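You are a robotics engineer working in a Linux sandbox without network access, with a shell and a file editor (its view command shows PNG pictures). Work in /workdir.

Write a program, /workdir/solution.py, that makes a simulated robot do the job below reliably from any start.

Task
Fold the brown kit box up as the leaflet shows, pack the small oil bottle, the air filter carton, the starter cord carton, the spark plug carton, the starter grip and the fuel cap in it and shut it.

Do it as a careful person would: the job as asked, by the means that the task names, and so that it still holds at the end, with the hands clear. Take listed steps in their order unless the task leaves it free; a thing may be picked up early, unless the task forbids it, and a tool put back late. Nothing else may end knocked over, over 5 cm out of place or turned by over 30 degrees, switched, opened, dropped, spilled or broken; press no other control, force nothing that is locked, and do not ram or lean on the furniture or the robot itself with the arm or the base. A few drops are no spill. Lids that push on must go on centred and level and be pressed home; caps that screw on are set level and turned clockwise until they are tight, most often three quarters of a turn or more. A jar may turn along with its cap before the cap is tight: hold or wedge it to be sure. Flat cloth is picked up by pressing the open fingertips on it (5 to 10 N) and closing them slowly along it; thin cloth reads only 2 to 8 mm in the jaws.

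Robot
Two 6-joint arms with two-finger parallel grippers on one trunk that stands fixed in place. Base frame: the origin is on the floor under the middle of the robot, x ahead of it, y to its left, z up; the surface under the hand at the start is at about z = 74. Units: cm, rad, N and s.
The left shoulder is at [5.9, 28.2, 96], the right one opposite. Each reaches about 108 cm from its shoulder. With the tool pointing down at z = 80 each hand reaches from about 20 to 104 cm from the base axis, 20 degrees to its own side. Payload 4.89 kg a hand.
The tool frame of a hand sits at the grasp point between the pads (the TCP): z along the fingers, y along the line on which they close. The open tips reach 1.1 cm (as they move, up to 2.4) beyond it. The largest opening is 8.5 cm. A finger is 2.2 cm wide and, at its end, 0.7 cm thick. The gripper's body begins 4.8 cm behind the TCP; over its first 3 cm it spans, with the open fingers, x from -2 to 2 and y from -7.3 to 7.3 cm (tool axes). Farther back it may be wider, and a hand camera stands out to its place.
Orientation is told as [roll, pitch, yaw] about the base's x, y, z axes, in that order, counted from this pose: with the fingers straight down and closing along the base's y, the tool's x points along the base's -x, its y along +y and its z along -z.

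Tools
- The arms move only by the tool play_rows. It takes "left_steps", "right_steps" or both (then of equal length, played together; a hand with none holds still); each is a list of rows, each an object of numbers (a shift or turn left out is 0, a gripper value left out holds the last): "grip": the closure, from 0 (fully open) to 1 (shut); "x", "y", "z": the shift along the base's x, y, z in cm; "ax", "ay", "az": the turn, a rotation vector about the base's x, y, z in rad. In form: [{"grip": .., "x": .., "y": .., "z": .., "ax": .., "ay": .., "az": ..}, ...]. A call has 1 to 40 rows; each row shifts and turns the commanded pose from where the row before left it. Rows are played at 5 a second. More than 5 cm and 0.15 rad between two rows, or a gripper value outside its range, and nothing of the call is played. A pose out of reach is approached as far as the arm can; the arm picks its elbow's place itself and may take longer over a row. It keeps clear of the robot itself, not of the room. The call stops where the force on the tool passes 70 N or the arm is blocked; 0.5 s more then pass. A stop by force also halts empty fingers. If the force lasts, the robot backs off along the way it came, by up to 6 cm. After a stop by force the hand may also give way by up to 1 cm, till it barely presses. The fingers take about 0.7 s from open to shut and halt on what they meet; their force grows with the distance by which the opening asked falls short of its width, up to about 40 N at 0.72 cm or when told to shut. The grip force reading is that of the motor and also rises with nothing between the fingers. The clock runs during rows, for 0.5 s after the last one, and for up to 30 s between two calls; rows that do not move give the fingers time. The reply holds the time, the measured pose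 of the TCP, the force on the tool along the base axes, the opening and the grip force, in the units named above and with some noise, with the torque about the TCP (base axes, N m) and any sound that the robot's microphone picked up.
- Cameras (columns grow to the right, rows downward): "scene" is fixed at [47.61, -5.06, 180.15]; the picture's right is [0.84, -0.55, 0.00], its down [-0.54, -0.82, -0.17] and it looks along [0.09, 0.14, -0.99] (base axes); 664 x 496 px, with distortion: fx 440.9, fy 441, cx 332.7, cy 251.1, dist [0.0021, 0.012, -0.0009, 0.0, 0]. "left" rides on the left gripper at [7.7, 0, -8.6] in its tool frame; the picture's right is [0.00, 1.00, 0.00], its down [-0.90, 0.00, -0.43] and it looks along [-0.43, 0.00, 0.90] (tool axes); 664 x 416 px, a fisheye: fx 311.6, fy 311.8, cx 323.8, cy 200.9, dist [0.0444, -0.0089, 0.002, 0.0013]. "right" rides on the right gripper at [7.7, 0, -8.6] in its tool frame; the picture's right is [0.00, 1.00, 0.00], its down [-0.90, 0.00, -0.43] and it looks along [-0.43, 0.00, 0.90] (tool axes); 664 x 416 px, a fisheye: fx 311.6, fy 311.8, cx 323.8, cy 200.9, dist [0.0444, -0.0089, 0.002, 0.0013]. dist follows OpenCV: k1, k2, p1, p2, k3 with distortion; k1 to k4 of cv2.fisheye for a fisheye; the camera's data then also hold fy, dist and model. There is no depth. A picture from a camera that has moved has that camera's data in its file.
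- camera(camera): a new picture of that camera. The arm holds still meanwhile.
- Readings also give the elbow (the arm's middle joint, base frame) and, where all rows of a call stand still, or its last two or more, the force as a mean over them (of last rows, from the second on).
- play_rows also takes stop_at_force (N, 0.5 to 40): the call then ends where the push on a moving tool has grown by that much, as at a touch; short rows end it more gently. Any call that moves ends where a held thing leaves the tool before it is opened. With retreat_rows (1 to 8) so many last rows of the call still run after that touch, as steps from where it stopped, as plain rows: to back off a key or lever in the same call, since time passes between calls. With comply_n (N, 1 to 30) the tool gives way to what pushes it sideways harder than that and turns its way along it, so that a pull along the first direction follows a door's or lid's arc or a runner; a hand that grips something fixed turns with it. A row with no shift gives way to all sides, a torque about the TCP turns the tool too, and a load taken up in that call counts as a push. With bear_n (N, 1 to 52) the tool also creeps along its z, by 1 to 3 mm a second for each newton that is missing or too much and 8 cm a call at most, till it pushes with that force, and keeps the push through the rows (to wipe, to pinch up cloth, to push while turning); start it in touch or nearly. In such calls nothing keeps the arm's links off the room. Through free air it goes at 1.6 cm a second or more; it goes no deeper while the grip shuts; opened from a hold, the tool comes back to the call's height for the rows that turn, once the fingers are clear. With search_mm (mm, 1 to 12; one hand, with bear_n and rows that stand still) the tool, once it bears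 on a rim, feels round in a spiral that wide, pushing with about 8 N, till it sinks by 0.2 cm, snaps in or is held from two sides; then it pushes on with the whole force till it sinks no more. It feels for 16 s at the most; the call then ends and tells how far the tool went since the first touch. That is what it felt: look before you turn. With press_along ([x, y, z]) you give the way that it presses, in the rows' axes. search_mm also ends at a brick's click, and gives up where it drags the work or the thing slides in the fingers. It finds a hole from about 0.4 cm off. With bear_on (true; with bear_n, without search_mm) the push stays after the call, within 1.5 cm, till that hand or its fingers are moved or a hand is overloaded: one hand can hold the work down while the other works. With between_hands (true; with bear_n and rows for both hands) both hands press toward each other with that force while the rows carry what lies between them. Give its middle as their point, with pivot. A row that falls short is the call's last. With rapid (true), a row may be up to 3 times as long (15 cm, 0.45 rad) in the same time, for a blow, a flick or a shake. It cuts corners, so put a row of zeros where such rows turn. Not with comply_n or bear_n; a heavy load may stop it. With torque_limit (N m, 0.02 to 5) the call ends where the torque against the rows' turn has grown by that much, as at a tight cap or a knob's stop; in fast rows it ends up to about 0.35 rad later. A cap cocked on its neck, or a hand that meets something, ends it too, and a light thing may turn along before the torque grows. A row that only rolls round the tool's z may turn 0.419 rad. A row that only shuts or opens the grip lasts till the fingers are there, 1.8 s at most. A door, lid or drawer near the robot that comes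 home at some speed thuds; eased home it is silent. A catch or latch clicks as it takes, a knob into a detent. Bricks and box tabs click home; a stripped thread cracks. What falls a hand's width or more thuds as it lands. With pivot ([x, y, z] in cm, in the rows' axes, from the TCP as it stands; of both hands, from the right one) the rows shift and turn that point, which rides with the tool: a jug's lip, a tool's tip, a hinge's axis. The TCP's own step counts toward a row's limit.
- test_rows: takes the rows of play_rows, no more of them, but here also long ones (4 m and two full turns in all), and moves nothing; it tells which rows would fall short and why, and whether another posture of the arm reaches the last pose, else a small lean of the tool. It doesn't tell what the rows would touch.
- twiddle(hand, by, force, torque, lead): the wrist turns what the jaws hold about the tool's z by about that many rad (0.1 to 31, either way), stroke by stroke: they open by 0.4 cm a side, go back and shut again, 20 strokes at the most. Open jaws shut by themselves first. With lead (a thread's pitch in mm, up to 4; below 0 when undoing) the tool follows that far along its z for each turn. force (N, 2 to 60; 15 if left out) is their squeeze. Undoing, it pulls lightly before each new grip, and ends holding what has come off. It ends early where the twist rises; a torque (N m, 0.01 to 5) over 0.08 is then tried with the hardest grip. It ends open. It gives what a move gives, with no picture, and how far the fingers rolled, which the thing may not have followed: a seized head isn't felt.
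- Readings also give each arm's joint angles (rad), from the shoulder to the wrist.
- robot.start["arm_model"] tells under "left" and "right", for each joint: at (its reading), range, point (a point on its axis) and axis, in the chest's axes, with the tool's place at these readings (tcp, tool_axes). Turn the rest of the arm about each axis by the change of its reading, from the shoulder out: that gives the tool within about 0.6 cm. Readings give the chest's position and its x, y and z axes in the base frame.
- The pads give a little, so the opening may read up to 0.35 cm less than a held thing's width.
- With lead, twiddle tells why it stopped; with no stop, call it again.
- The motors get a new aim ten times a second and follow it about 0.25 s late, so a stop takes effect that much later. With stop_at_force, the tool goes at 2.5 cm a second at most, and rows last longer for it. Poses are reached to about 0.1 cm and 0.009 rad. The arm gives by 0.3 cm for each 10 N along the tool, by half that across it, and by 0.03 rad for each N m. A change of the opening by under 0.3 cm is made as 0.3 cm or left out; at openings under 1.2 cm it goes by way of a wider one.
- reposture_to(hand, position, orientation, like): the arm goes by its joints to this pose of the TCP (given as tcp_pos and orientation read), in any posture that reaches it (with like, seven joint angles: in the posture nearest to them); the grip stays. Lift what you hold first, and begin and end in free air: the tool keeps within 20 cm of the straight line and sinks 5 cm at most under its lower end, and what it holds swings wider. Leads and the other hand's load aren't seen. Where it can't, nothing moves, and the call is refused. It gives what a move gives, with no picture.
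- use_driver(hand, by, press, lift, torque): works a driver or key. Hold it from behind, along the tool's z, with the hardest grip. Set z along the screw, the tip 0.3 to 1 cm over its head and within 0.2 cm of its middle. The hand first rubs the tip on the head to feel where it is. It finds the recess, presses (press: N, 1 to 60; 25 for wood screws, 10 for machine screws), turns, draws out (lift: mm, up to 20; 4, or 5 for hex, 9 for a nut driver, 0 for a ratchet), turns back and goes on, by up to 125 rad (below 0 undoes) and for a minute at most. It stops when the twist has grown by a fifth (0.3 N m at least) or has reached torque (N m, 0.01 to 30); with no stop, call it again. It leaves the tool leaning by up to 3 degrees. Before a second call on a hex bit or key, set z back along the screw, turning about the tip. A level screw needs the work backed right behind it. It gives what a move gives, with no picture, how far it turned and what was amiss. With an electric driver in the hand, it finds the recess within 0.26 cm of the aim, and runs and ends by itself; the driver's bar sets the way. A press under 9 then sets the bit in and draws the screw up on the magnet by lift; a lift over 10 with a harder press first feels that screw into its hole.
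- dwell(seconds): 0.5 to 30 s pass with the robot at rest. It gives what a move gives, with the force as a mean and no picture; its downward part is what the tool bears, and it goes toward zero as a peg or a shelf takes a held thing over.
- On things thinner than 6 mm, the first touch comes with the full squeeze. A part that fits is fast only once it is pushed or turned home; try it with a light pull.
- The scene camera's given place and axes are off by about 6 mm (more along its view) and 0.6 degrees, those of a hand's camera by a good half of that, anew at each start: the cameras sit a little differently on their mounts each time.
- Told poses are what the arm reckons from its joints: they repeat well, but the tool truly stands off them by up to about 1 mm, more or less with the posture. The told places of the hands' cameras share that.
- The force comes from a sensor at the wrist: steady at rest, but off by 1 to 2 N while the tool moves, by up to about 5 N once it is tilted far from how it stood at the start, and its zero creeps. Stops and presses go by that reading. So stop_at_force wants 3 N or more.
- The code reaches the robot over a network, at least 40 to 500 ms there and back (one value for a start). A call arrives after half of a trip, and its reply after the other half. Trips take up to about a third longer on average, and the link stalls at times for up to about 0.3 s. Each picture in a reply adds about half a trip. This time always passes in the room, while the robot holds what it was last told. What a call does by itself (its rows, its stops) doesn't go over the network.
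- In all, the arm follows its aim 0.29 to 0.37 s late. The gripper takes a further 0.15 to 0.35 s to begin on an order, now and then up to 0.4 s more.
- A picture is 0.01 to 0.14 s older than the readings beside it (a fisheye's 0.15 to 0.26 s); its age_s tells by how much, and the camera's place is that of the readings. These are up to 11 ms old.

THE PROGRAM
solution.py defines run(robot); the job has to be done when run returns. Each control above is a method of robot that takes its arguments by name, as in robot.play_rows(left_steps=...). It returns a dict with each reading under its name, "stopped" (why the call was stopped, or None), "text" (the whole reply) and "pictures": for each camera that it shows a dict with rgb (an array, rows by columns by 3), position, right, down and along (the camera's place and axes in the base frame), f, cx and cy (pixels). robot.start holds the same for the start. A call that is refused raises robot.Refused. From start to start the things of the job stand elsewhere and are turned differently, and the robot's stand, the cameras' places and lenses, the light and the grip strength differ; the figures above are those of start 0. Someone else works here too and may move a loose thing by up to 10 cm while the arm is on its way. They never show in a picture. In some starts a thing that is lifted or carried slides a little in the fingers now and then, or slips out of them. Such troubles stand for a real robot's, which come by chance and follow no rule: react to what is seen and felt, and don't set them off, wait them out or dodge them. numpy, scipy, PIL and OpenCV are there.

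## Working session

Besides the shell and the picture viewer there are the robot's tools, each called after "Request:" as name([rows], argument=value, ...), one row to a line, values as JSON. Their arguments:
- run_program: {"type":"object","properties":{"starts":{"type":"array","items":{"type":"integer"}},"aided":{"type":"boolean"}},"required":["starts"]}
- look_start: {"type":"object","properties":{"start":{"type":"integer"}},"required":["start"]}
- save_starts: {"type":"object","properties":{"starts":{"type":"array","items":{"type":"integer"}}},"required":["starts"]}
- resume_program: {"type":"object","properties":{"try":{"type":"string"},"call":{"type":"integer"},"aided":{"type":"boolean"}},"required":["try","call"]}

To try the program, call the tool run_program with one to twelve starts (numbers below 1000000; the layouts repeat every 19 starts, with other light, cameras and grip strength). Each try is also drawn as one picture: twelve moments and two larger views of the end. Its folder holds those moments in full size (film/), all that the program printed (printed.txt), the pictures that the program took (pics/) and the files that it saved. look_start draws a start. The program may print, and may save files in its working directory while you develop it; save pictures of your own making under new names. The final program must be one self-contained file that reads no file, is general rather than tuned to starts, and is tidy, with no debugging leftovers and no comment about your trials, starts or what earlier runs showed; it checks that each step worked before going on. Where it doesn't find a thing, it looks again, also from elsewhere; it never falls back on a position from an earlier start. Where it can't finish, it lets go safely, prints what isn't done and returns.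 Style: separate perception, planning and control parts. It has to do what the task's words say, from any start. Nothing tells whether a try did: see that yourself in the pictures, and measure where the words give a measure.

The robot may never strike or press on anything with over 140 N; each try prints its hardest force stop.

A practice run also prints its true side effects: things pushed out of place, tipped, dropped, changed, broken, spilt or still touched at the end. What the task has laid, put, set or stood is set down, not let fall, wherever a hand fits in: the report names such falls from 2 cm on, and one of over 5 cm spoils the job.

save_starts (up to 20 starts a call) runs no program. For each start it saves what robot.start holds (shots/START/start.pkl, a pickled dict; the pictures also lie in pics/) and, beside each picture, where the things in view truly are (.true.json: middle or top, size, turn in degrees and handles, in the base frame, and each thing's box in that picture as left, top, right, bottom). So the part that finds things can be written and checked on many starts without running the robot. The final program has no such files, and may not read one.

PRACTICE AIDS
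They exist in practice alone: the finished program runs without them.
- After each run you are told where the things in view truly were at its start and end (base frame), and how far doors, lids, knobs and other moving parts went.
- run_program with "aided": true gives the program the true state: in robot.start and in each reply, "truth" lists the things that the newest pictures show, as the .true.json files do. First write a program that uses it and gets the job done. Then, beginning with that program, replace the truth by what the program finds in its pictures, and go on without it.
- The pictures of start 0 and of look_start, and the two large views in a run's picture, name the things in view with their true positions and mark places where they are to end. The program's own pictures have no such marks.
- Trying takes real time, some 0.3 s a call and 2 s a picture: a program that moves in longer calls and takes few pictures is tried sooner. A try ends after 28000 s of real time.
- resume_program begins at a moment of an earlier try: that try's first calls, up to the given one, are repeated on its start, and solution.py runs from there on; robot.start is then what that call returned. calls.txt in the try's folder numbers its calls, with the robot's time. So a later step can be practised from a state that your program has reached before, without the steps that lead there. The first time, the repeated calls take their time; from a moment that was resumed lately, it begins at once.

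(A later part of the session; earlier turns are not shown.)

```bash
cd /workdir; cat src/a_head.py; cat src/d_control.py
```

```text
"""Fold the brown kit box, pack the six parts in it and shut it.

Lengths are in cm, forces in N, angles in degrees unless a name says otherwise.
The box frame has u across the box (toward the robot), v from the front wall
toward the lid and w up from the table.
"""
import re
from dataclasses import dataclass, replace
from typing import Optional

import cv2
import numpy as np
from scipy import ndimage
from scipy.optimize import least_squares
from scipy.spatial.transform import Rotation

# ----------------------------------------------------------------------------
# Geometry
# ----------------------------------------------------------------------------

HANDS = ('left', 'right')
U, V, W = np.eye(3)
TABLE_Z = 74.0
TOOL_DOWN = np.diag([-1.0, 1.0, -1.0])
MAX_GAP = 8.5
FINGER_WIDTH, FINGER_THICK = 2.2, 0.7

CARD = 0.3
HALF_WIDTH, HALF_DEPTH, WALL = 10.65, 8.15, 5.1
EAR_V, EAR = 7.85, 5.7
WALL_TOP, INNER_WALL = 0.7, 4.95
LID_V, LID_HALF, LID = HALF_DEPTH + WALL, 10.2, 15.3
FLAP_V, FLAP, WING = LID_V + LID, 4.2, 4.2


class Trouble(Exception):
    """A step did not work out."""


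class Slip(Trouble):
    """What was carried has left the fingers."""


def sind(angle):
    return np.sin(np.radians(angle))


def cosd(angle):
    return np.cos(np.radians(angle))


def heading(angle):
    return np.array([cosd(angle), sind(angle), 0.0])


def turn(axis, angle):
    return Rotation.from_rotvec(np.asarray(axis, float) * np.radians(angle)).as_matrix()


def wrap(angle, period=360.0):
    return (angle + period / 2) % period - period / 2


def pose(position, rotation):
    matrix = np.eye(4)
    matrix[:3, :3], matrix[:3, 3] = rotation, position
    return matrix


def shifted(matrix, shift):
    return pose(matrix[:3, 3] + shift, matrix[:3, :3])


def difference(first, second):
    """The shift and the rotation vector (rad) from one pose to another."""
    return np.r_[second[:3, 3] - first[:3, 3], Rotation.from_matrix(second[:3, :3] @ first[:3, :3].T).as_rotvec()]


def between(first, second, part):
    step = difference(first, second) * part
    return pose(first[:3, 3] + step[:3], Rotation.from_rotvec(step[3:]).as_matrix() @ first[:3, :3])


def tip_reach(gap):
    """How far the fingertips stand beyond the TCP at this opening."""
    return np.sqrt(5.75 ** 2 - (gap / 2 - 0.55) ** 2) - 3.3


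@dataclass(frozen=True)
class BoxFrame:
    """Where the box lies. `heading` is the direction from its front wall to its lid."""
    x: float
    y: float
    heading: float

    @property
    def side(self):
        """+1 with the lid on the robot's right, -1 (a mirrored frame) with it on its left."""
        return 1.0 if sind(self.heading) < 0 else -1.0

    @property
    def axes(self):
        v = heading(self.heading)
        return np.column_stack([self.side * np.cross(v, W), v, W])

    @property
    def front_hand(self):
        return 'left' if self.side > 0 else 'right'

    @property
    def lid_hand(self):
        return 'right' if self.side > 0 else 'left'

    def points(self, local):
        return np.asarray(local, float) @ self.axes.T + [self.x, self.y, TABLE_Z]

    def local(self, points):
        return (np.asarray(points, float) - [self.x, self.y, TABLE_Z]) @ self.axes

    def tool_pose(self, local):
        return pose(self.points(local[:3, 3]), self.axes @ local[:3, :3] * [1, self.side, 1])

    def local_pose(self, matrix):
        return pose(self.local(matrix[:3, 3]), self.axes.T @ matrix[:3, :3] * [1, self.side, 1])


@dataclass(frozen=True)
class Way:
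    """A waypoint: the tool's pose, the speed to it (cm/s), a new opening, and a rest there (s)."""
    pose: np.ndarray
    speed: float = 22.0
    gap: Optional[float] = None
    rest: float = 0.0


# ----------------------------------------------------------------------------
# Control: the arms
# ----------------------------------------------------------------------------

class Arms:
    """Turns waypoints into rows and keeps track of the readings and the commanded poses."""
    ROW_TIME, ROW_TURN, CALL_ROWS, GIVE = 0.2, 0.14, 40, 0.015

    def __init__(self, robot):
        self.robot = robot
        self.readings = dict(robot.start)
        self.aim = {hand: self.measured(hand) for hand in HANDS}
        self.adrift = set(HANDS)
        self.clicks = 0

    def measured(self, hand):
        rotation = Rotation.from_euler('xyz', self.readings[hand + '_orientation']).as_matrix()
        return pose(self.readings[hand + '_tcp_pos'], rotation @ TOOL_DOWN)

    def force(self, hand):
        return np.array(self.readings[hand + '_contact_force'])

    def gap(self, hand):
        return self.readings[hand + '_finger_gap']

    def picture(self, hand):
        """A picture from a hand's camera, once the hand has come to rest."""
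        for _ in range(4):
            before = self.measured(hand)
            reply = self.robot.camera(camera=hand)
            self.readings.update(reply)
            if np.linalg.norm(difference(before, self.measured(hand))[:3]) < 0.04:
                break
        return reply['pictures'][hand]

    def _samples(self, hand, ways):
        """One pose and opening (or None) for each row."""
        samples, last = [], self.aim[hand]
        for way in ways:
            step = difference(last, way.pose)
            count = int(np.ceil(max(np.linalg.norm(step[:3]) / (way.speed * self.ROW_TIME),
                                    np.linalg.norm(step[3:]) / self.ROW_TURN, 1e-3)))
            samples += [(between(last, way.pose, (k + 1) / count), None if k else way.gap) for k in range(count)]
            samples += [(way.pose, None)] * int(round(way.rest / self.ROW_TIME))
            last = way.pose
        return samples

    def _rows(self, hand, samples):
        rows, last = [], self.aim[hand]
        for target, gap in samples:
            rows.append(dict(zip(('x', 'y', 'z', 'ax', 'ay', 'az'), difference(last, target).tolist())))
            if gap is not None:
                rows[-1]['grip'] = float(np.clip(1 - gap / MAX_GAP, 0, 1))
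            last = target
        return rows

    def follow(self, paths, carrying=False, **options):
        """Plays the hands' waypoints together. Tells whether an asked-for force stop came."""
        samples = {hand: self._samples(hand, ways) for hand, ways in paths.items()}
        total = max(map(len, samples.values()))
        for line in samples.values():
            line += [(line[-1][0], None)] * (total - len(line))
        done = 0
        while done < total:
            batch = {hand: line[done:done + self.CALL_ROWS] for hand, line in samples.items()}
            reply = self.robot.play_rows(**{hand + '_steps': self._rows(hand, batch[hand]) for hand in batch}, **options)
            self.readings.update(reply)
            self.clicks += sum(line.count('click') for line in reply['text'].splitlines() if line.startswith('heard'))
            stop = reply['stopped'] or next((line for line in reply['text'].splitlines() if 'out of reach' in line), None)
            if stop is None:
                self.aim.update({hand: batch[hand][-1][0] for hand in batch})
                done += self.CALL_ROWS
                continue
            self.aim.update({hand: self.measured(hand) for hand in paths})
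            if 'stop_at_force' in options and 'as was asked' in stop:
                return True
            if 'left the tool' not in stop:
                raise Trouble(stop)
            if carrying:
                raise Slip(stop)
            done += int(re.search(r'row (\d+)', stop).group(1))
            samples = {hand: self._rejoined(hand, line, done) for hand, line in samples.items()}
            total = max(map(len, samples.values()))
            for line in samples.values():
                line += [(line[-1][0], None)] * (total - len(line))
            done = 0
        for hand in paths:
            if 'bear_n' in options:
                self.adrift.add(hand)
                self.aim[hand] = shifted(self.measured(hand), -self.GIVE * self.force(hand))
            elif hand in self.adrift and np.linalg.norm(self.force(hand)) < 2.0:
                self.adrift.remove(hand)
                self.aim[hand] = self.measured(hand)
        return False

    def _rejoined(self, hand, line, done):
        """What is left of a path after a harmless stop, from where the hand stands."""
        gaps = [gap for _, gap in line[:done] if gap is not None]
        return self._samples(hand, [Way(line[done - 1][0], gap=gaps[-1] if gaps else None)]) + line[done:]
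```

```bash
cd /workdir; cat src/c_plan.py
```

```text
# ----------------------------------------------------------------------------
# Planning: poses of the hand
# ----------------------------------------------------------------------------

def hand_down(camera, lean=0.0, toward=0.0):
    """Fingers down and the camera at the heading `camera`, then leant toward another heading."""
    x = heading(camera)
    upright = np.column_stack([x, np.cross(-W, x), -W])
    return turn(np.cross(W, heading(toward)), lean) @ upright


def half_span(rotation, direction, gap=0.0):
    """How far the fingertips spread from their middle in a direction."""
    x, y, _ = np.abs(direction @ rotation)
    return x * FINGER_WIDTH / 2 + y * (gap / 2 + FINGER_THICK)


def tips_at(point, rotation, gap=0.0):
    """The pose that has the fingertips' middle over a point and their lowest corner at its height."""
    middle = np.asarray(point, float) + W * half_span(rotation, W, gap)
    return pose(middle - rotation[:, 2] * tip_reach(gap), rotation)


def above(matrix, height):
    """The same pose with the TCP at this height."""
    return shifted(matrix, W * (height - matrix[2, 3]))


def outward(hand):
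    """The sign of y on a hand's own side."""
    return 1 if hand == 'left' else -1


SURVEYS = (  # rounds of the left hand's stations: x, y, z and the camera's heading
    ((70, 22, 110, 270), (60, 24, 112, 180), (70, 32, 110, 90)),
    ((52, 40, 108, 180), (82, 38, 108, 180), (66, 42, 108, 100)),
    ((72, 18, 116, 200), (50, 30, 110, 250), (84, 26, 108, 130)))
FRONT_LOOK = pose((0.0, -9.0, 28.0), hand_down(-90))
LID_LOOK = pose((0.0, 19.5, 28.0), hand_down(90))


def survey_pose(hand, station):
    x, y, z, camera = station
    return pose((x, y * outward(hand), z), hand_down(camera * outward(hand)))


def parking_pose(hand, frame):
    return pose((frame.x + 2, 42 * outward(hand), TABLE_Z + 24), hand_down(135 * outward(hand)))


# ----------------------------------------------------------------------------
# Planning: room to work (base frame)
# ----------------------------------------------------------------------------

BLANK_MIDDLE = 7.0 * V
FINGER_SPOTS = [(su * u, v, 0.0) for su in (1, -1) for u, v in ((17.6, 0.0), (17.6, 4.0), (16.3, 25.5), (2.0, -24.0), (2.0, 35.0))]


def working_frame(frame, table_edge):
    """The nearest place at which the blank lies square to the robot, in reach and clear of the leaflet."""
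    middle = np.clip(frame.points(BLANK_MIDDLE)[1] * frame.side, -7.0, 1.0)
    return BoxFrame(table_edge + 14.5, (middle + BLANK_MIDDLE[1]) * frame.side, -90.0 * frame.side)


def well_placed(frame, goal):
    return abs(frame.x - goal.x) < 1.2 and abs(frame.y - goal.y) < 2.0 and abs(wrap(frame.heading - goal.heading)) < 3.5


def frames_between(start, goal, count, share=1.0):
    """The blank's places on its way, as it slides and turns about its middle."""
    frames = []
    for part in np.linspace(0, share, count + 1)[1:]:
        angle = start.heading + part * wrap(goal.heading - start.heading)
        middle = (1 - part) * start.points(BLANK_MIDDLE) + part * goal.points(BLANK_MIDDLE)
        frames.append(BoxFrame(*(middle - BLANK_MIDDLE[1] * heading(angle))[:2], angle))
    return frames


def working_area(start, goal):
    """The polygon that the blank sweeps and the fingers need round it."""
    points = [frame.points(BLANK.points) for frame in [start] + frames_between(start, goal, 4)] + [goal.points(FINGER_SPOTS)]
    return cv2.convexHull(np.vstack(points)[:, :2].astype(np.float32))


def clearance(area, part, found):
    """How far a part lies outside a polygon."""
    corners = block(-part.length / 2, part.length / 2, -part.width / 2, part.width / 2) @ turn(W, found.heading)[:2, :2].T + found.xy
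    return min(-cv2.pointPolygonTest(area, tuple(map(float, corner)), True) for corner in np.vstack([corners, (corners + np.roll(corners, 1, 0)) / 2]))


def free_spot(area, table_edge, part, found, others):
    """The nearest place for a part, on its own side, that is clear of the working area and the other parts."""
    spots = [Found(table_edge + x, y * np.sign(found.y), found.heading, found.match) for x in range(7, 31) for y in range(20, 53)]
    spots.sort(key=lambda spot: np.linalg.norm(spot.xy - found.xy))
    for room, spacing in ((4.5, 9.5), (3.0, 8.0)):
        for spot in spots:
            if all(np.linalg.norm(spot.xy - other.xy) > spacing for other in others) and clearance(area, part, spot) > room:
                return spot
    raise Trouble(f'no free spot for the {part.name}')


# ----------------------------------------------------------------------------
# Planning: taking and placing the parts (base frame)
# ----------------------------------------------------------------------------

SLOTS = {  # u, v and the direction of the part's length
    BOTTLE: (-4.5, 3.0, 0), FILTER: (6.2, 2.6, 0), CORD: (-5.8, -2.85, 90),
    PLUG: (1.8, -2.15, 90), GRIP: (6.1, -3.05, 90), CAP: (-1.8, -2.3, 0)}
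FREE_FLOOR = (1.4, 5.2)
GRASP_LEVEL = 0.5
UPRIGHT_REACH = 89.0


@dataclass(frozen=True)
class Grasp:
    """How a hand takes a part: the tool's pose, and how far the part's middle lies from it toward the camera."""
    hand: str
    part: Part
    pose: np.ndarray
    offset: float
    floor: float

    @property
    def upright(self):
        return self.pose[2, 2] < -0.9999

    @property
    def hover(self):
        return shifted(self.pose, -10.0 * self.pose[:3, 2])


def plan_grasp(hand, part, found, floor):
    """Across the part's width, with the camera turned away from the leaflet and the hand leant where reach is short."""
    liked = 150 * outward(hand)
    camera = liked if part.round else liked + wrap(found.heading - liked, 180)
    point = np.r_[found.xy, TABLE_Z + floor + GRASP_LEVEL] + part.grasp * heading(found.heading)
    back = np.array([6.0, 42.0 * outward(hand)]) - point[:2]
    lean = np.clip((np.linalg.norm(back) - UPRIGHT_REACH) * 2.6, 0, 30)
    rotation = hand_down(camera, lean, np.degrees(np.arctan2(back[1], back[0])))
    if lean:
        point[2] -= GRASP_LEVEL / 2
    return Grasp(hand, part, tips_at(point, rotation, part.width), -part.grasp * cosd(found.heading - camera), floor)


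def slot_pose(grasp, frame):
    """The tool's pose with the part on the box's floor at its own place."""
    u, v, direction = SLOTS[grasp.part]
    camera = direction * (1 if grasp.hand == frame.lid_hand else -1)
    point = np.array([u, v, CARD + GRASP_LEVEL]) - grasp.offset * heading(camera)
    return frame.tool_pose(tips_at(point, hand_down(camera), grasp.part.width))


def floor_under(found, frame):
    """The height of what a part lies on: card within the box's bottom and lid, else the table."""
    u, v, _ = frame.local(np.r_[found.xy, TABLE_Z])
    return CARD if abs(u) < HALF_WIDTH and -HALF_DEPTH < v < FLAP_V + FLAP else 0.0


def is_packed(part, found, frame):
    """Whether a part lies at its place, within the play that its neighbours leave."""
    u, v, direction = SLOTS[part]
    askew = 0.0 if part.round else wrap(found.heading - frame.heading - 90 - direction, 180)
    return np.linalg.norm(frame.local(np.r_[found.xy, TABLE_Z])[:2] - (u, v)) < 1.2 and abs(askew) < 15


def route(start, end, height, table_edge):
    """From one pose to over another at a height over the table, keeping in front of the leaflet."""
    start, end = above(start, max(start[2, 3], TABLE_Z + height)), above(end, TABLE_Z + height)
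    if np.linalg.norm(start[:2, 3] - end[:2, 3]) < 8:
        return [Way(start), Way(end)]
    leave, arrive = (shifted(matrix, U * min(0.0, table_edge + 28 - matrix[0, 3])) for matrix in (start, end))
    return [Way(start), Way(leave), Way(arrive), Way(end)]


# ----------------------------------------------------------------------------
# Planning: the folds (box frame)
# ----------------------------------------------------------------------------

RUB_GAP, RUB_PRESS = 7.0, 0.55


@dataclass(frozen=True)
class Panel:
    """A panel that hinges at `crease` (on the table) and lies along `out` while it is flat."""
    crease: np.ndarray
    out: np.ndarray
    length: float
    camera: float

    def finger(self, rotation, distance, height):
        """Shut fingers with their leading face this far out from the crease."""
        return tips_at(self.crease + self.out * (distance + half_span(rotation, self.out)) + W * height, rotation)

    def pad(self, distance):
        """Open jaws across the panel, the outer finger's pad on the table this far out and the other clear of the card."""
        rotation = hand_down(self.camera, 4.0, np.degrees(np.arctan2(self.out[1], self.out[0])))
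        return tips_at(self.crease + self.out * (distance - RUB_GAP / 2) - W * 0.1, rotation, RUB_GAP)

    def approach(self, height):
        """Comes down to the table beside the flat panel and closes in on its edge."""
        beside = self.pad(self.length + 0.9)
        return [Way(above(beside, height), gap=RUB_GAP, rest=0.2), Way(above(beside, 4)), Way(beside, 10), Way(self.pad(self.length - 0.2), 4)]

    def rub_up(self, start, end):
        """The arc from `start` along which the pad, pressed toward the crease, takes the edge up by friction."""
        radius = self.length - RUB_PRESS
        return [Way(shifted(start, radius * (self.out * (cosd(angle) - 1) + W * sind(angle))), 2.0 if angle < 45 else 3.5)
                for angle in range(8, end + 1, 8)]

    def let_back(self, arc):
        """Follows the edge back down the arc and leaves it."""
        return [Way(way.pose, 10) for way in arc[-2:5:-2]] + [Way(shifted(arc[4].pose, self.out * 0.3 + W * 0.3), 10),
                                                              Way(shifted(arc[2].pose, self.out * 1.8 + W * 0.6), 10)]

    def push_at(self, rotation, angle, press=0.0, overlap=1.1):
        """The pose that holds the panel at an angle, with the fingers reaching below its edge."""
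        reach = self.length if angle <= 90 else self.length - overlap
        distance = reach * cosd(angle) + CARD / 2 * sind(angle) - press
        height = CARD / 2 * (1 - cosd(angle)) + reach * sind(angle) - (overlap if angle <= 90 else 0)
        return self.finger(rotation, distance, max(height, 0.0))

    def push_over(self, now, rotation, end, hold, back):
        """Takes a panel that stands a little open on to the angle `end`, holds it there to set the crease and eases it back."""
        start = self.push_at(rotation, 16, -1.0)
        ways = [Way(above(now, 8)), Way(above(start, 8), gap=0.0), Way(start, 10)]
        ways += [Way(self.push_at(rotation, angle, np.interp(angle, [29, 75], [0.35, 0.0])), 7)
                 for angle in np.linspace(16, end, int((end - 16) / 11) + 2)]
        ways += [Way(ways[-1].pose, rest=hold)] + [Way(self.push_at(rotation, angle), 10) for angle in np.linspace(end, back, 5)[1:]]
        return ways + [Way(above(ways[-1].pose, 11))]


def side_panel(su, v):
    return Panel(np.array([su * HALF_WIDTH, v, 0.0]), su * U, WALL, 90)


def wing_panel(su, v):
    return Panel(np.array([su * LID_HALF, v, 0.0]), su * U, WING, 90)


INNER_PANEL = Panel(-LID_V * V, -V, WALL_TOP + INNER_WALL, 0)
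FLAP_PANEL = Panel(FLAP_V * V, V, FLAP, 0)


def plan_press(point, rotation, press, gap=0.0, level=CARD):
    """Bears down on the card with the fingertips."""
    touch = tips_at(np.r_[point, level], rotation, gap)
    return [Way(above(touch, 11), gap=gap), Way(shifted(touch, W * 0.6)), Way(shifted(touch, -W * press), 5)]


def plan_ear(su, sv, pinch=1.7):
    """Sweeps an ear round with one finger and pinches it toward its side, so that it sets square."""
    rotation, gap, radius, height = hand_down(90 * sv), 5.0, 3.0, 2.8

    def jaws(across, along, width):
        return tips_at([su * (HALF_WIDTH + across), sv * (EAR_V + along), height], rotation, width)

    def sweeping(angle):
        return jaws(0.2 + gap / 2 + FINGER_THICK * cosd(angle) - radius * sind(angle), radius * cosd(angle) + FINGER_WIDTH / 2, gap)

    start = shifted(sweeping(0), su * U * 2.5)
    ways = [Way(above(start, 10), gap=gap), Way(start)]
    ways += [Way(sweeping(angle), 9) for angle in (0, 25, 50, 75, 90)]
    ways += [Way(jaws(-0.3, -0.1, gap), 7), Way(jaws(-1.6, -0.4, gap), 7, rest=0.4)]
    ways += [Way(jaws(-1.0, -1.3, 3.2), 5, gap=3.2), Way(jaws(0.35 - pinch / 2, -2.3, pinch), 3, gap=pinch, rest=2.0)]
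    return ways + [Way(above(ways[-1].pose, 10), 12)]


def slope(angle):
    """The direction of a front panel that stands at this angle to its flat place."""
    return -V * cosd(angle) + W * sind(angle)


def wall_top(angle):
    return np.array([0.0, -HALF_DEPTH, CARD / 2]) + WALL * slope(angle)


def forking(wall, bend, depth=2.2, gap=CARD):
    """The jaws round the inner wall, their tips `depth` from the front wall's top."""
    tips = wall_top(wall) + depth * slope(wall + bend)
    rotation = hand_down(0, 90 - wall - bend, -90)
    return pose(tips - rotation[:, 2] * tip_reach(gap), rotation)


def plan_fork():
    """Takes the curled-up inner wall between the fingers."""
    return [Way(above(forking(0, 48, 8, 3), 11), gap=3.0), Way(forking(0, 48, 8, 3), rest=0.4), Way(forking(0, 48, 2.35, 3), 10),
            Way(forking(0, 48, 2.2, 1.5), gap=1.5, rest=0.6), Way(forking(0, 48), gap=0.0, rest=0.8)]


def plan_front_crease():
    """Stands the front wall up by the inner wall to set its crease, eases it back and lets go."""
    ways = [Way(forking(wall, bend), 6) for wall, bend in ((10, 45), (20, 40), (35, 35), (50, 27), (65, 20), (80, 12), (88, 8))]
    ways += [Way(ways[-1].pose, rest=3.0), Way(forking(70, 20), 8), Way(forking(52, 28), 8, rest=0.4)]
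    return ways + [Way(forking(52, 28, 2.2, 4.5), gap=4.5, rest=0.6), Way(forking(52, 28, 7.5, 4.5), 12)]


def rolling(wall, bend, lean, gap, radius):
    """The inner finger's tip on the inner wall, which is bent from the front wall by `bend`."""
    rotation = hand_down(0, lean, -90)
    along, normal = slope(wall + bend), slope(wall + bend - 90)
    contact = wall_top(wall) + WALL_TOP * slope(wall + min(bend, 90)) + (radius - WALL_TOP) * along + CARD / 2 * normal
    inward = -rotation[:, 1]
    corner = gap / 2 + (FINGER_THICK if inward @ normal < 0 else 0)
    return pose(contact - inward * corner - rotation[:, 2] * tip_reach(gap), rotation)


def plan_roll():
    """Rolls the inner wall over the ears with one finger, the other backing the front wall, and squeezes the two walls."""
    start = shifted(rolling(45, 32, 15, 4.5, 4.1), -V * 2.2)
    ways = [Way(above(start, 14.5), gap=4.5), Way(start, rest=0.4)]
    ways += [Way(rolling(wall, bend, lean, 4.5, radius), 6) for wall, bend, lean, radius in (
        (50, 35, 15, 4.1), (62, 42, 15, 4.1), (77, 48, 18, 4.1), (89, 54, 20, 4.1), (90, 67, 20, 4.1),
        (90, 80, 20, 4.1), (90, 93, 20, 4.1), (90, 108, 15, 4.2), (90, 124, 8, 4.4))]
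    ways += [Way(ways[-1].pose, rest=0.4), Way(rolling(90, 143, 0, 3.8, 5.2), 4, gap=3.8), Way(rolling(90, 156, 0, 2.9, 5.2), 3, gap=2.9, rest=1.0)]
    squeeze = rolling(90, 156, 0, 1.6, 5.2)
    return ways + [Way(shifted(squeeze, V * (-7.5 - squeeze[1, 3])), 2, gap=0.0, rest=2.0)]


def rising(angle):
    """The direction of a back panel that is turned by this angle from its flat place."""
    return V * cosd(angle) + W * sind(angle)


def lid_hinge(wall):
    return np.array([0.0, HALF_DEPTH, CARD / 2]) + WALL * rising(wall)


def pinching(wall, lid, flap, depth=2.0, gap=CARD):
    """The jaws round the flap, their tips `depth` from its crease."""
    tips = lid_hinge(wall) + LID * rising(wall + lid) + depth * rising(wall + lid + flap)
    rotation = hand_down(0, 90 - wall - lid - flap, 90)
    return pose(tips - rotation[:, 2] * tip_reach(gap), rotation)


def plan_pinch():
    """Takes the creased flap between the fingers."""
    start = pinching(0, 0, 57, 8, 2.4)
    return [Way(above(start, 12), gap=2.4), Way(start, rest=0.4), Way(pinching(0, 0, 57, 2.0, 2.4), 8, rest=0.4),
            Way(pinching(0, 0, 57), gap=0.0, rest=0.8)]


def plan_back_crease():
    """Stands the back wall up by the flap to set its crease, eases it back and lets go."""
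    ways = [Way(pinching(wall, np.interp(wall, [25, 60], [0, 7]), np.interp(wall, [0, 90], [57, 16])), 8)
            for wall in (8, 16, 24, 32, 40, 48, 56, 64, 72, 80, 87)]
    ways += [Way(ways[-1].pose, rest=2.4)] + [Way(pinching(wall, 8, flap), 12) for wall, flap in ((75, 30), (62, 40), (50, 48))]
    return ways + [Way(ways[-1].pose, rest=0.4), Way(pinching(50, 8, 48, 2.0, 4), gap=4.0, rest=0.6), Way(pinching(50, 8, 48, 7, 4), 12)]


def closing(wall, lid, radius, lean, gap=8.3):
    """The front one of the open fingertips on the lid's outer face, `radius` from its hinge."""
    normal, rotation = rising(wall + lid - 90), hand_down(0, lean, 90)
    contact = lid_hinge(wall) + radius * rising(wall + lid) + CARD / 2 * normal
    corner = gap / 2 + (FINGER_THICK if rotation[:, 1] @ normal < 0 else 0)
    return pose(contact - rotation[:, 1] * corner - rotation[:, 2] * tip_reach(gap), rotation)


def straddling(lid, gap=8.3):
    """One fingertip on the lid and the other behind the back wall."""
    lean = np.interp(lid, [50, 64, 90], [45, 38, 18])
    return closing(90, lid, (gap * cosd(lean) - 0.15) / sind(lid), lean, gap)


def plan_lid_push(now):
    """From behind the raised lid, pushes the back wall upright and the lid most of the way down."""
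    start = closing(34, 0, 12, 50)
    ways = [Way(shifted(now, V * 12), gap=8.3), Way(shifted(start, V * 5 + W * 4)), Way(start, rest=0.4)]
    ways += [Way(closing(*stage), 10) for stage in ((50, 3, 12, 50), (62, 4, 12, 48), (76, 5, 12, 45), (90, 5, 12, 45),
                                                    (90, 15, 11.5, 45), (90, 25, 10, 45), (90, 36, 8.5, 45))]
    return ways + [Way(straddling(lid), 5) for lid in (50, 56, 62)]


def tucking(lid, flap, overlap):
    """The side of the shut fingers on the flap's edge, their tips `overlap` beyond it."""
    rotation = hand_down(0, 22, -90)
    edge = lid_hinge(90) + LID * rising(90 + lid) + FLAP * rising(90 + lid + flap) + CARD / 2 * rising(lid + flap)
    return pose(edge + rotation[:, 1] * FINGER_THICK + rotation[:, 2] * (overlap - tip_reach(0)), rotation)
```

```bash
cd /workdir; cat src/e_job.py; cat src/dev.py
```

```text
# ----------------------------------------------------------------------------
# Control: keeping track of the box and the parts
# ----------------------------------------------------------------------------

class Bench:
    """The arms at the table, and what is known of where things lie."""

    def __init__(self, robot):
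        self.arms = Arms(robot)
        self.cameras = {hand: Camera() for hand in HANDS}
        self.table_edge = self.frame = self.first_sighting = None
        self.parts = {}

    @property
    def front(self):
        return self.frame.front_hand

    @property
    def lid(self):
        return self.frame.lid_hand

    def move(self, paths, **options):
        """Plays waypoints that are given in the box frame."""
        return self.arms.follow({hand: [replace(way, pose=self.frame.tool_pose(way.pose)) for way in ways]
                                 for hand, ways in paths.items()}, **options)

    def at(self, hand):
        return self.frame.local_pose(self.arms.aim[hand])

    def raised(self, hand, height=11.0):
        """A waypoint in the box frame straight above the hand, at this height at least."""
        return Way(above(self.at(hand), max(height, self.at(hand)[2, 3])))

    def view(self, hand):
        return View(self.arms.picture(hand), self.cameras[hand])

    def look_round(self, stations, hands=HANDS):
        """Views of the whole table from high above it."""
        self.arms.follow({hand: [Way(above(self.arms.aim[hand], max(self.arms.aim[hand][2, 3], TABLE_Z + 22)))] for hand in hands})
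        views = []
        for station in stations:
            self.arms.follow({hand: [Way(survey_pose(hand, station), gap=MAX_GAP, rest=0.6)] for hand in hands})
            views += [self.view(hand) for hand in hands]
        return views

    def survey(self):
        """Finds the table's edge, the flat blank and the parts, and learns the cameras' mounts."""
        views = []
        for stations in SURVEYS:
            views += self.look_round(stations)
            if self.frame is None and not self._find_blank(views):
                continue
            self._note_parts(views, [part for part in PARTS if part not in self.parts])
            if len(self.parts) == len(PARTS):
                break
        if self.frame is None:
            raise Trouble('the flat box was not found')

    def _find_blank(self, views):
        self.table_edge = find_table_edge(views)
        if self.table_edge is None:
            return False
        rough = search_box(views, (BLANK,), (self.table_edge + 5, -30), (self.table_edge + 40, 30), range(0, 360, 3))
        sighting = Sighting(list(views), (BLANK,), rough)
        fit_box([sighting], calibrate=True)
        if support(views, sighting.frame, BLANK) < 0.6:
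            return False
        self.frame, self.first_sighting = sighting.frame, sighting
        for camera in self.cameras.values():
            learn_tint(camera, views, self.table_edge, self.frame)
        return True

    def _note_parts(self, views, parts):
        for part in parts:
            found = find_part(views, part, (self.table_edge, -62), (self.table_edge + 65, 62), 0.16)
            if found is not None:
                self.parts[part] = found

    def search_part(self, part):
        """Looks for a part that isn't where it was, from one round of stations after another."""
        self.parts.pop(part, None)
        for stations in SURVEYS:
            self._note_parts(self.look_round(stations), [part])
            if part in self.parts:
                return
        raise Trouble(f'the {part.name} was not found')

    def look(self, *hands, shift=(0.0, 0.0, 0.0)):
        """Views of the box from its two ends."""
        stations = {self.front: FRONT_LOOK, self.lid: LID_LOOK}
        self.move({hand: [self.raised(hand), Way(shifted(stations[hand], np.array(shift)), gap=MAX_GAP, rest=0.6)] for hand in hands})
        return [self.view(hand) for hand in hands]

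    def sharpen(self, views, *outlines):
        """Corrects the box's place on the edges in these views. Tells whether they bear it out."""
        sighting = Sighting(views, outlines, self.frame)
        fit_box([sighting])
        if min(support(views, sighting.frame, outline) for outline in outlines) < 0.6:
            return False
        self.frame = sighting.frame
        return True

    def locate_box(self, *outlines):
        """Finds the box with both hands, also where it isn't where it was. Returns the views."""
        for shift in ((0.0, 0.0, 0.0), (0.0, 0.0, 0.0), (3.0, 0.0, 8.0), (-4.0, 0.0, 8.0)):
            views, known = self.look(*HANDS, shift=shift), self.frame
            found = self.sharpen(views, *outlines)
            if not found:
                middle = np.array([known.x, known.y])
                self.frame = search_box(views, outlines, middle - 15, middle + 15, known.heading + np.arange(-36, 37, 3))
                found = self.sharpen(views, *outlines)
            if not found:
                self.frame = known
            elif np.hypot(self.frame.x - known.x, self.frame.y - known.y) < 5.0:
                return views
        raise Trouble('the box was not found again')


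# ----------------------------------------------------------------------------
# Control: handling the parts
# ----------------------------------------------------------------------------

class Packer:
    """Moves the parts out of the way and into the box."""
    TRIES = 4

    def __init__(self, bench):
        self.bench, self.arms = bench, bench.arms
        self.holding = None

    def clear_working_area(self):
        """Sets aside the parts that lie where the blank or the fingers have to go."""
        bench = self.bench
        area = working_area(bench.frame, working_frame(bench.frame, bench.table_edge))
        for part in PARTS:
            for _ in range(self.TRIES):
                if part not in bench.parts or clearance(area, part, bench.parts[part]) > 1.5:
                    break
                self._attempt(lambda: self._set_aside(self._take(part), area))
            else:
                raise Trouble(f'the {part.name} stays in the way')

    def pack(self):
        """Puts each part at its place in the tray."""
        self.bench.locate_box(FLAT_LID, TRAY)
        for part in PARTS:
            if not any(self._attempt(lambda: self._pack(part)) for _ in range(self.TRIES)):
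                raise Trouble(f'the {part.name} is not packed')

    def _attempt(self, step):
        """Runs a step; after a slip the hand opens and rises, ready to look for the part."""
        try:
            return step()
        except Slip:
            hand, self.holding = self.holding.hand, None
            self.bench.move({hand: [self.bench.raised(hand, 14.0)]})
            return False

    def _pack(self, part):
        bench = self.bench
        grasp = self._take(part)
        if not grasp.upright:
            self._set_aside(grasp, working_area(bench.frame, bench.frame))
            return False
        self._set_down(grasp, slot_pose(grasp, bench.frame), 11.0)
        u, v, direction = SLOTS[part]
        slot = bench.frame.points([u, v, 0.0])[:2]
        views = bench.look(grasp.hand)
        found = find_part(views, part, slot - 4, slot + 4, 0.1, CARD)
        bench.sharpen(views, FLAT_LID if grasp.hand == bench.lid else TRAY)
        bench.parts[part] = found or Found(*slot, bench.frame.heading + 90 + direction, 0.0)
        return found is not None and is_packed(part, found, bench.frame)

    def _set_aside(self, grasp, area):
        bench = self.bench
        found = bench.parts[grasp.part]
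        spot = free_spot(area, bench.table_edge, grasp.part, found, [other for other in bench.parts.values() if other is not found])
        self._set_down(grasp, shifted(grasp.pose, np.r_[spot.xy - found.xy, -grasp.floor]), 7.0)
        bench.parts[grasp.part] = spot

    def _hover(self, grasp):
        """Parks the other hand and brings this one over a part."""
        bench, other = self.bench, next(hand for hand in HANDS if hand != grasp.hand)
        self.arms.follow({other: route(self.arms.aim[other], parking_pose(other, bench.frame), 24.0, bench.table_edge)})
        ways = route(self.arms.aim[grasp.hand], grasp.hover, 14.0, bench.table_edge)
        self.arms.follow({grasp.hand: [replace(ways[0], gap=MAX_GAP)] + ways[1:] + [Way(grasp.hover, rest=0.6)]})

    def _plan(self, part):
        found = self.bench.parts[part]
        return plan_grasp('left' if found.y > self.bench.frame.y else 'right', part, found, floor_under(found, self.bench.frame))

    def _sight(self, part):
        """Looks at a part from right above it until it lies as it was expected to. Returns its grasp."""
        bench = self.bench
        for _ in range(2 * self.TRIES):
            if part not in bench.parts:
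                bench.search_part(part)
            expected, grasp = bench.parts[part], self._plan(part)
            self._hover(grasp)
            found = find_part([bench.view(grasp.hand)], part, expected.xy - 12, expected.xy + 12, 0.08, grasp.floor)
            if found is None:
                del bench.parts[part]
                continue
            bench.parts[part] = found
            better = self._plan(part)
            step = difference(grasp.pose, better.pose)
            if better.hand == grasp.hand and np.linalg.norm(step[:3]) < 2.0 and np.linalg.norm(step[3:]) < 0.4:
                return better
        raise Trouble(f'the {part.name} could not be made out')

    def _take(self, part):
        """Grips a part where it lies."""
        for _ in range(self.TRIES):
            grasp = self._sight(part)
            hand, over = grasp.hand, shifted(grasp.pose, W * (part.height + 0.5))
            self.arms.follow({hand: [Way(shifted(over, W * 3), gap=part.width + 1.6, rest=0.4), Way(over, 12)]})
            if not self.arms.follow({hand: [Way(grasp.pose, 2.5)]}, stop_at_force=5.0):
                self.arms.follow({hand: [Way(grasp.pose, gap=part.width - 0.7, rest=1.0)]})
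                if abs(self.arms.gap(hand) - part.width + 0.1) < 0.35:
                    self.holding = grasp
                    return grasp
            self.arms.follow({hand: [Way(self.arms.aim[hand], gap=max(self.arms.gap(hand), part.width) + 1.0, rest=0.6), Way(grasp.hover, 10)]})
        raise Trouble(f'the {part.name} could not be gripped')

    def _set_down(self, grasp, target, height):
        """Carries the held part to a pose, lowers it by feel and lets go."""
        hand = grasp.hand
        ways = route(self.arms.aim[hand], target, height, self.bench.table_edge)
        self.arms.follow({hand: [replace(way, speed=14.0) for way in ways]}, carrying=True)
        INHAND(self, grasp)
        self.arms.follow({hand: [Way(shifted(target, W * 3.0), 10)]}, carrying=True)
        self.arms.follow({hand: [Way(shifted(target, W * 0.4), 2.5), Way(shifted(target, -W * 0.05), 1.0)]}, carrying=True, stop_at_force=4.0)
        self.arms.follow({hand: [Way(self.arms.aim[hand], gap=grasp.part.width + 0.7, rest=0.8)]})
        self.holding = None
        self.arms.follow({hand: [Way(shifted(self.arms.aim[hand], W * 3), 8), Way(above(self.arms.aim[hand], TABLE_Z + 12))]})


# ----------------------------------------------------------------------------
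# Control: folding the box
# ----------------------------------------------------------------------------

class Folder:
    """Folds the box. One hand holds the card down while the other works."""
    TRIES = 3

    def __init__(self, bench):
        self.bench, self.arms = bench, bench.arms

    def square_blank(self):
        """Slides the blank under both hands' fingertips to its working place."""
        bench = self.bench
        goal = working_frame(bench.frame, bench.table_edge)
        for _ in range(2 * self.TRIES):
            self._slide(goal)
            views = bench.locate_box(BLANK)
            if well_placed(bench.frame, goal):
                sighting = Sighting(views, (BLANK,), bench.frame)
                fit_box([bench.first_sighting, sighting], calibrate=True)
                bench.frame = sighting.frame
                return
        raise Trouble('the blank could not be slid to a working place')

    def _slide(self, goal):
        bench, rotation = self.bench, hand_down(0, 8, 0)
        bench.move({hand: [bench.raised(hand, 16.0)] + plan_press((0, v), rotation, 0.45, MAX_GAP) for hand, v in ((bench.front, -9), (bench.lid, 23))})
        pressing = {hand: bench.at(hand) for hand in HANDS}
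        longest = max(np.linalg.norm(goal.points(matrix[:3, 3]) - bench.frame.points(matrix[:3, 3])) for matrix in pressing.values())
        frames = frames_between(bench.frame, goal, int(longest / 0.9) + 2, 1.13)
        self.arms.follow({hand: [Way(frame.tool_pose(matrix)) for frame in frames] for hand, matrix in pressing.items()})
        bench.frame = goal

    def _hold(self, hand, point, rotation, press=1.6, level=CARD):
        self.bench.move({hand: [self.bench.raised(hand)] + plan_press(point, rotation, press, level=level)})
        if self.arms.force(hand)[2] < 10 * press:
            raise Trouble('the hand that should hold the box down meets nothing')

    def _lift_edge(self, hand, panel, press=15.0, end=56):
        """Rubs a flat panel's edge up with one pad, so that it stays a little open."""
        bench = self.bench
        for height in (10.0, 4.0, 4.0):
            bench.move({hand: panel.approach(height)})
            bench.move({hand: [Way(bench.at(hand), rest=1.2)]}, bear_n=press, press_along=(bench.frame.axes @ -panel.out).tolist())
            arc = panel.rub_up(bench.at(hand), end)
            bench.move({hand: arc})
            loaded = self.arms.force(hand)
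            bench.move({hand: panel.let_back(arc)})
            if np.linalg.norm(loaded - self.arms.force(hand)) > 2.0:
                return
        raise Trouble('a panel could not be lifted off the table')

    def _fold_over(self, panel, rotation, end, hold, back):
        self.bench.move({self.bench.lid: panel.push_over(self.bench.at(self.bench.lid), rotation, end, hold, back)})

    def fold_sides(self):
        """Stands both side walls up."""
        bench = self.bench
        self._hold(bench.front, (0, -1), hand_down(0, 40, -90))
        bench.sharpen(bench.look(bench.lid), BLANK)
        for su in (1, -1):
            bench.move({bench.lid: [Way(tips_at((0, 6, 9), hand_down(90, 18, 90)))]})
            self._lift_edge(bench.lid, side_panel(su, 1.5))
            self._fold_over(side_panel(su, 2.3), hand_down(90, 18, 90), 165, 4.0, 75)
        bench.move({bench.lid: [Way(tips_at((0, 8, 11), hand_down(90, 18, 90)))]})

    def fold_ears(self):
        """Turns the back ears in, then the front ones."""
        bench = self.bench
        self._fold_ears(bench.lid, 1, FLAT_LID)
        bench.move({bench.front: [bench.raised(bench.front, 12.0), Way(tips_at((0, -16, 16), hand_down(-90)))]})
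        self._hold(bench.lid, (0, 2.3), hand_down(90, 26, 90))
        self._fold_ears(bench.front, -1, FLAT_FRONT)

    def _fold_ears(self, hand, sv, outline):
        bench = self.bench
        views = bench.look(hand)
        bench.sharpen(views, outline)
        DBG('ears before', [round(support(views, bench.frame, STRAIGHT_EARS[su, sv], 0.7), 2) for su in (1, -1)])
        sides = (-1, 1)
        for _ in range(self.TRIES):
            for su in sides:
                bench.move({hand: plan_ear(su, sv)})
            views = bench.look(hand)
            bench.sharpen(views, outline)
            DBG('ears after', [round(support(views, bench.frame, STRAIGHT_EARS[su, sv], 0.7), 2) for su in (1, -1)])
            sides = []
            if not sides:
                return
        raise Trouble('an ear is not folded in')

    def fold_front(self):
        """Rolls the front wall over the ears and presses its tabs home."""
        bench, hand = self.bench, self.bench.front
        self._lift_edge(hand, INNER_PANEL, end=88)
        bench.move({hand: [bench.raised(hand, 10.0)] + plan_fork()})
        bench.move({hand: plan_front_crease()})
        bench.move({hand: plan_roll()})
        for _ in range(6):
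            if self.arms.gap(hand) < 1.1:
                break
            bench.move({hand: [Way(bench.at(hand), rest=0.6)]})
        bench.move({hand: [Way(bench.at(hand), rest=0.6), Way(bench.at(hand), gap=3.0, rest=1.0), bench.raised(hand, 12.0)]})
        clicks = self.arms.clicks
        bench.move({hand: plan_press((0, -7.8), hand_down(0), 0.3, level=5.5)})
        for force in (20, 35):
            bench.move({hand: [Way(bench.at(hand), rest=1.6)]}, bear_n=force)
        views = bench.look(hand)
        DBG('front', self.arms.clicks - clicks, round(support(views, bench.frame, FRONT_WALL, 0.4), 2), round(support(views, bench.frame, TRAY, 0.4), 2))
        if not bench.sharpen(views, TRAY):
            raise Trouble('the front wall is not locked')

    def crease_lid(self):
        """Stands the lid's two wings and its flap up while the lid lies flat."""
        bench, hand = self.bench, self.bench.lid
        bench.locate_box(FLAT_LID, TRAY)
        bench.move({hand: [Way(pose((0, 31, 24), hand_down(90)))]})
        self._hold(bench.front, (0, 19.9), hand_down(0, 40, -90))
        for su, end in ((1, 178), (-1, 172)):
            bench.move({hand: [Way(tips_at((0, 28.5, 9), hand_down(90, 18, 90)))]})
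            self._lift_edge(hand, wing_panel(su, 23.5))
            self._fold_over(wing_panel(su, 24), hand_down(90, 18, 90), end, 4.0, 80)
        bench.move({hand: [Way(tips_at((-4, 31, 10), hand_down(45))), Way(tips_at((0, 33, 10), hand_down(0)), gap=RUB_GAP)]})
        self._hold(bench.front, (0, 17), hand_down(0, 40, -90), 1.7)
        self._lift_edge(hand, FLAP_PANEL, press=18.0)
        self._fold_over(FLAP_PANEL, hand_down(0, 8, 90), 112, 1.0, 50)

    def raise_lid(self):
        """Sets the back wall's crease, so that wall and lid stand off the table."""
        bench, hand = self.bench, self.bench.lid
        self._hold(bench.front, FREE_FLOOR, hand_down(0, 32, -90), 1.3)
        bench.move({hand: plan_pinch()})
        if self.arms.gap(hand) < 0.12:
            raise Trouble('the flap is not between the fingers')
        bench.move({hand: plan_back_crease()})

    def shut_lid(self):
        """One hand lowers the lid while the other tucks its flap in behind the front wall."""
        bench, front, lid = self.bench, self.bench.front, self.bench.lid
        bench.move({lid: [Way(shifted(bench.at(lid), V * 6))]})
        bench.sharpen(bench.look(front), TRAY)
        self._hold(front, (0, -7.6), hand_down(0, 55, -90), 0.6, 5.4)
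        bench.move({lid: plan_lid_push(shifted(bench.at(lid), -V * 6))})
        bench.move({front: [Way(shifted(bench.at(front), W * 1.5 - V), 8), Way(shifted(tucking(62, 50, 2.5), -V * 4))]})
        bench.move({front: [Way(shifted(tucking(66, 50, 1.3), -V * 2))], lid: [Way(straddling(68), 3)]})
        bench.move({front: [Way(tucking(66, flap, 1.3), 5) for flap in (50, 62, 74, 86, 98, 110)]})
        for angle in (74, 79, 83):
            bench.move({front: [Way(shifted(tucking(66, 110, 1.3), -0.15 * (V + W)), 2.5)], lid: [Way(straddling(angle), 1.5)]})
        bench.move({front: [Way(shifted(bench.at(front), W * 0.5 - V * 2), 4), Way(tips_at((0, -10, 9), hand_down(0, 55, -90)))]})
        bench.move({lid: [Way(straddling(angle), 3) for angle in (87, 92)]})
        bench.move({front: plan_press((0, -6.6), hand_down(0, 55, -90), 0.6, level=5.4)[1:]})
        bench.move({front: [bench.raised(front, 16.0)],
                    lid: [Way(shifted(bench.at(lid), 1.5 * (V + W)), 6), Way(shifted(bench.at(lid), V * 6 + W * 10))]})
        views = bench.locate_box(SHUT_BOX)
        DBG('shut', [round(support([view], bench.frame, SHUT_BOX), 2) for view in views])


def run(robot):
    """Folds the tray, packs it and shuts it, step by step; a step that can't be finished ends the job."""
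    bench = Bench(robot)
    packer, folder = Packer(bench), Folder(bench)
    steps = [('finding the box and the parts', bench.survey),
             ('making room', packer.clear_working_area),
             ('squaring the blank', folder.square_blank),
             ('folding the sides', folder.fold_sides),
             ('folding the ears', folder.fold_ears),
             ('folding the front wall', folder.fold_front),
             ('packing', packer.pack),
             ('creasing the wings and the flap', folder.crease_lid),
             ('raising the lid', folder.raise_lid),
             ('shutting the lid', folder.shut_lid)]
    for index, (_, step) in enumerate(steps):
        try:
            step()
        except (Trouble, robot.Refused) as trouble:
            print(f"Stopped because {trouble}. Not done: {', '.join(name for name, _ in steps[index:])}.")
            return
    print('The box is folded, packed and shut.')


# ---------------------------------------------------------------- development only
np.set_printoptions(precision=2, suppress=True, linewidth=200)
LOG = open('log.txt', 'w')
def log(*a):
    LOG.write(' '.join(map(str, a)) + '\n'); LOG.flush()
import os
log(os.getcwd())
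class Spy:
    """Wraps the robot, logs every call and keeps the truth."""
    def __init__(s, robot):
        s.r = robot; s.start = robot.start; s.Refused = robot.Refused; s.n = 0; s.truth = {}; s.frame = None; s.last = {}; s.tag = ''; s.always = (); s.note(robot.start)
    def note(s, r):
        s.fresh = {t['name'].replace('brown kit box ', ''): t for t in r.get('truth', [])}; s.truth.update(s.fresh)
    def true_frame(s):
        b = s.truth['brown kit box']; return BoxFrame(b['centre'][0], b['centre'][1], b['yaw'] + 90)
    def angles(s):
        now = {(''.join(w[0] for w in n.split()) if ' ' in n else n): round(t['now']) for n, t in s.fresh.items() if 'now' in t}
        b = s.fresh.get('brown kit box')
        if b: now['box'] = (b['centre'][0], b['centre'][1], b['centre'][2], b['yaw'], b['tilt'])
        o = ' '.join(f'{k}={v}' for k, v in now.items() if s.last.get(k, 0) != v or k in s.always); s.last.update(now); return o
    def __getattr__(s, name):
        def call(**kw):
            r = getattr(s.r, name)(**kw); s.n += 1; s.lastr = r
            if name == 'test_rows': return r
            s.note(r); o = f'#{s.n} {s.tag}'; s.tag = ''
            if name == 'camera': o += ' shot ' + kw['camera']
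            else:
                o += f" {r['t']:.0f}s"
                for h in HANDS:
                    if h + '_steps' in kw or name == 'dwell':
                        p, F = np.array(r[h + '_tcp_pos']), np.array(r[h + '_contact_force'])
                        if s.frame: p, F = s.frame.local(p), F @ s.frame.axes
                        o += f" {h[0].upper()}({p[0]:.1f},{p[1]:.1f},{p[2]:.1f}) F({F[0]:.0f},{F[1]:.0f},{F[2]:.0f}) g{r[h + '_finger_gap']:.1f}/{r.get(h + '_gripper_force', 0):.0f}"
                extra = [l for l in r['text'].split('\n') if l.strip() and not l.startswith(('t:', 'left_', 'right_', 'chest', 'stopped', 'stops so far')) and 'joints allow' not in l]
                if r['stopped'] or extra: o += ' !! ' + (r['stopped'] or '')[:100] + ' / '.join(extra)[:200]
            log(o, s.angles()); return r
        return call

import pickle, traceback
SPY = None; BENCH = None; META = []
def DBG(*a): log('>>', *a)
def tname(p): return 'small oil bottle' if p is BOTTLE else p.name
def INHAND(packer, grasp):
    v = packer.bench.view(grasp.hand); t = SPY.truth[tname(grasp.part)]; T = packer.arms.measured(grasp.hand)
    DBG('inhand', grasp.part.name, (np.array(t['centre']) - T[:3, 3]) @ T[:3, :3], 'planned', round(grasp.offset, 1), 'tilt', t['tilt'])
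def ferr():
    t = SPY.true_frame(); f = BENCH.frame
    return f'err({t.local([f.x, f.y, 74])[0]:.1f},{t.local([f.x, f.y, 74])[1]:.1f},{wrap(f.heading - t.heading):.1f})'
def _patch():
    B = Bench; view0, sharp0, init0 = B.view, B.sharpen, B.__init__
    def init(s, robot):
        global BENCH
        init0(s, robot); BENCH = s
        if RESUME:
            d = pickle.load(open(f'/workdir/runs/{RESUME[0]}/state_{RESUME[1]}.pkl', 'rb'))
            s.frame = BoxFrame(*d['frame']); s.table_edge = d['edge']; s.parts = {p: Found(*d['parts'][p.name]) for p in PARTS if p.name in d['parts']}
            for h in HANDS: s.cameras[h].mount, s.cameras[h].tint = d['cams'][h]
            s.arms.aim = d['aim']; s.arms.adrift = d['adrift']; SPY.n = d['n']; SPY.frame = s.frame; SPY.truth = {**d['truth'], **SPY.truth}
    def view(s, hand):
        v = view0(s, hand)
        META.append(dict(n=SPY.n, hand=hand, step=SPY.step, by=[f.name for f in traceback.extract_stack()[-6:-1]], truth=dict(SPY.truth), tool=s.arms.measured(hand), gap=s.arms.gap(hand),
                         frame=s.frame and (s.frame.x, s.frame.y, s.frame.heading), mount=s.cameras[hand].mount, tint=s.cameras[hand].tint, edge=s.table_edge,
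                         pic={k: w for k, w in SPY.lastr['pictures'][hand].items() if k != 'rgb'}, png=cv2.imencode('.png', np.asarray(SPY.lastr['pictures'][hand]['rgb']))[1]))
        pickle.dump(META[-1], open('meta.pkl', 'ab')); return v
    def sharpen(s, views, *o):
        r = sharp0(s, views, *o); SPY.frame = s.frame
        DBG('sharpen', r, ferr(), [round(float(support(views, s.frame, k)), 2) for k in o]); return r
    B.__init__, B.view, B.sharpen = init, view, sharpen
    fp0 = find_part
    def fp(views, part, *a):
        f = fp0(views, part, *a); t = SPY.truth.get(tname(part))
        if len(views) == 1 or f is None:
            DBG('find', part.name, 'NONE' if f is None else '%.1f,%.1f,%d/%.2f' % (f.x - t['centre'][0], f.y - t['centre'][1], 0 if part.round else wrap(f.heading - t['yaw'], 180), f.match),
                t and (BENCH.frame.local(t['centre']), round(wrap(t['yaw'] - BENCH.frame.heading - 90, 180)), t['tilt']))
        return f
    globals()['find_part'] = fp
    def wrapstep(cls, name):
        f = getattr(cls, name)
        def g(s, *a):
            b = BENCH; SPY.step = name
            if RESUME and name == RESUME[1]: SPY.on = True
            if not SPY.on: return
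            if b.frame:
                SPY.frame = b.frame
                pickle.dump(dict(frame=(b.frame.x, b.frame.y, b.frame.heading), edge=b.table_edge, parts={p.name: (k.x, k.y, k.heading, k.match) for p, k in b.parts.items()},
                                 cams={h: (c.mount, c.tint) for h, c in b.cameras.items()}, aim=b.arms.aim, adrift=b.arms.adrift, n=SPY.n, truth=SPY.truth), open(f'state_{name}.pkl', 'wb'))
            log('==', name, 'call', SPY.n, 't', round(b.arms.readings['t']), *([ferr()] if b.frame else []), ' '.join(f'{k}={v}' for k, v in SPY.last.items() if v and k != 'box'))
            try: r = f(s, *a)
            except Exception as e:
                log('== FAIL', name, repr(e)[:300], ' '.join(f'{k}={v}' for k, v in SPY.last.items() if v)); raise
            if name == UNTIL:
                log('== STOP', ' '.join(f'{k}={v}' for k, v in SPY.last.items() if v)); raise Trouble('dev stop')
            return r
        setattr(cls, name, g)
    for cls, names in ((Bench, 'survey'), (Packer, 'clear_working_area pack'), (Folder, 'square_blank fold_sides fold_ears fold_front crease_lid raise_lid shut_lid')):
        for name in names.split(): wrapstep(cls, name)
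_run = run
def run(robot):
    global SPY
    SPY = Spy(robot); SPY.on = not RESUME; SPY.step = ''; _patch()
    try: _run(SPY)
    except Exception: log('== CRASH', traceback.format_exc()); raise
    log('== END t', round(BENCH.arms.readings['t']), ' '.join(f'{k}={v}' for k, v in SPY.last.items() if v))
    if BENCH.frame and SPY.truth:
        f = SPY.true_frame(); log('== parts', *[f"{p.name.split()[-2][:4]}{f.local(SPY.truth[tname(p)]['centre']).round(1).tolist()}" for p in PARTS])
```

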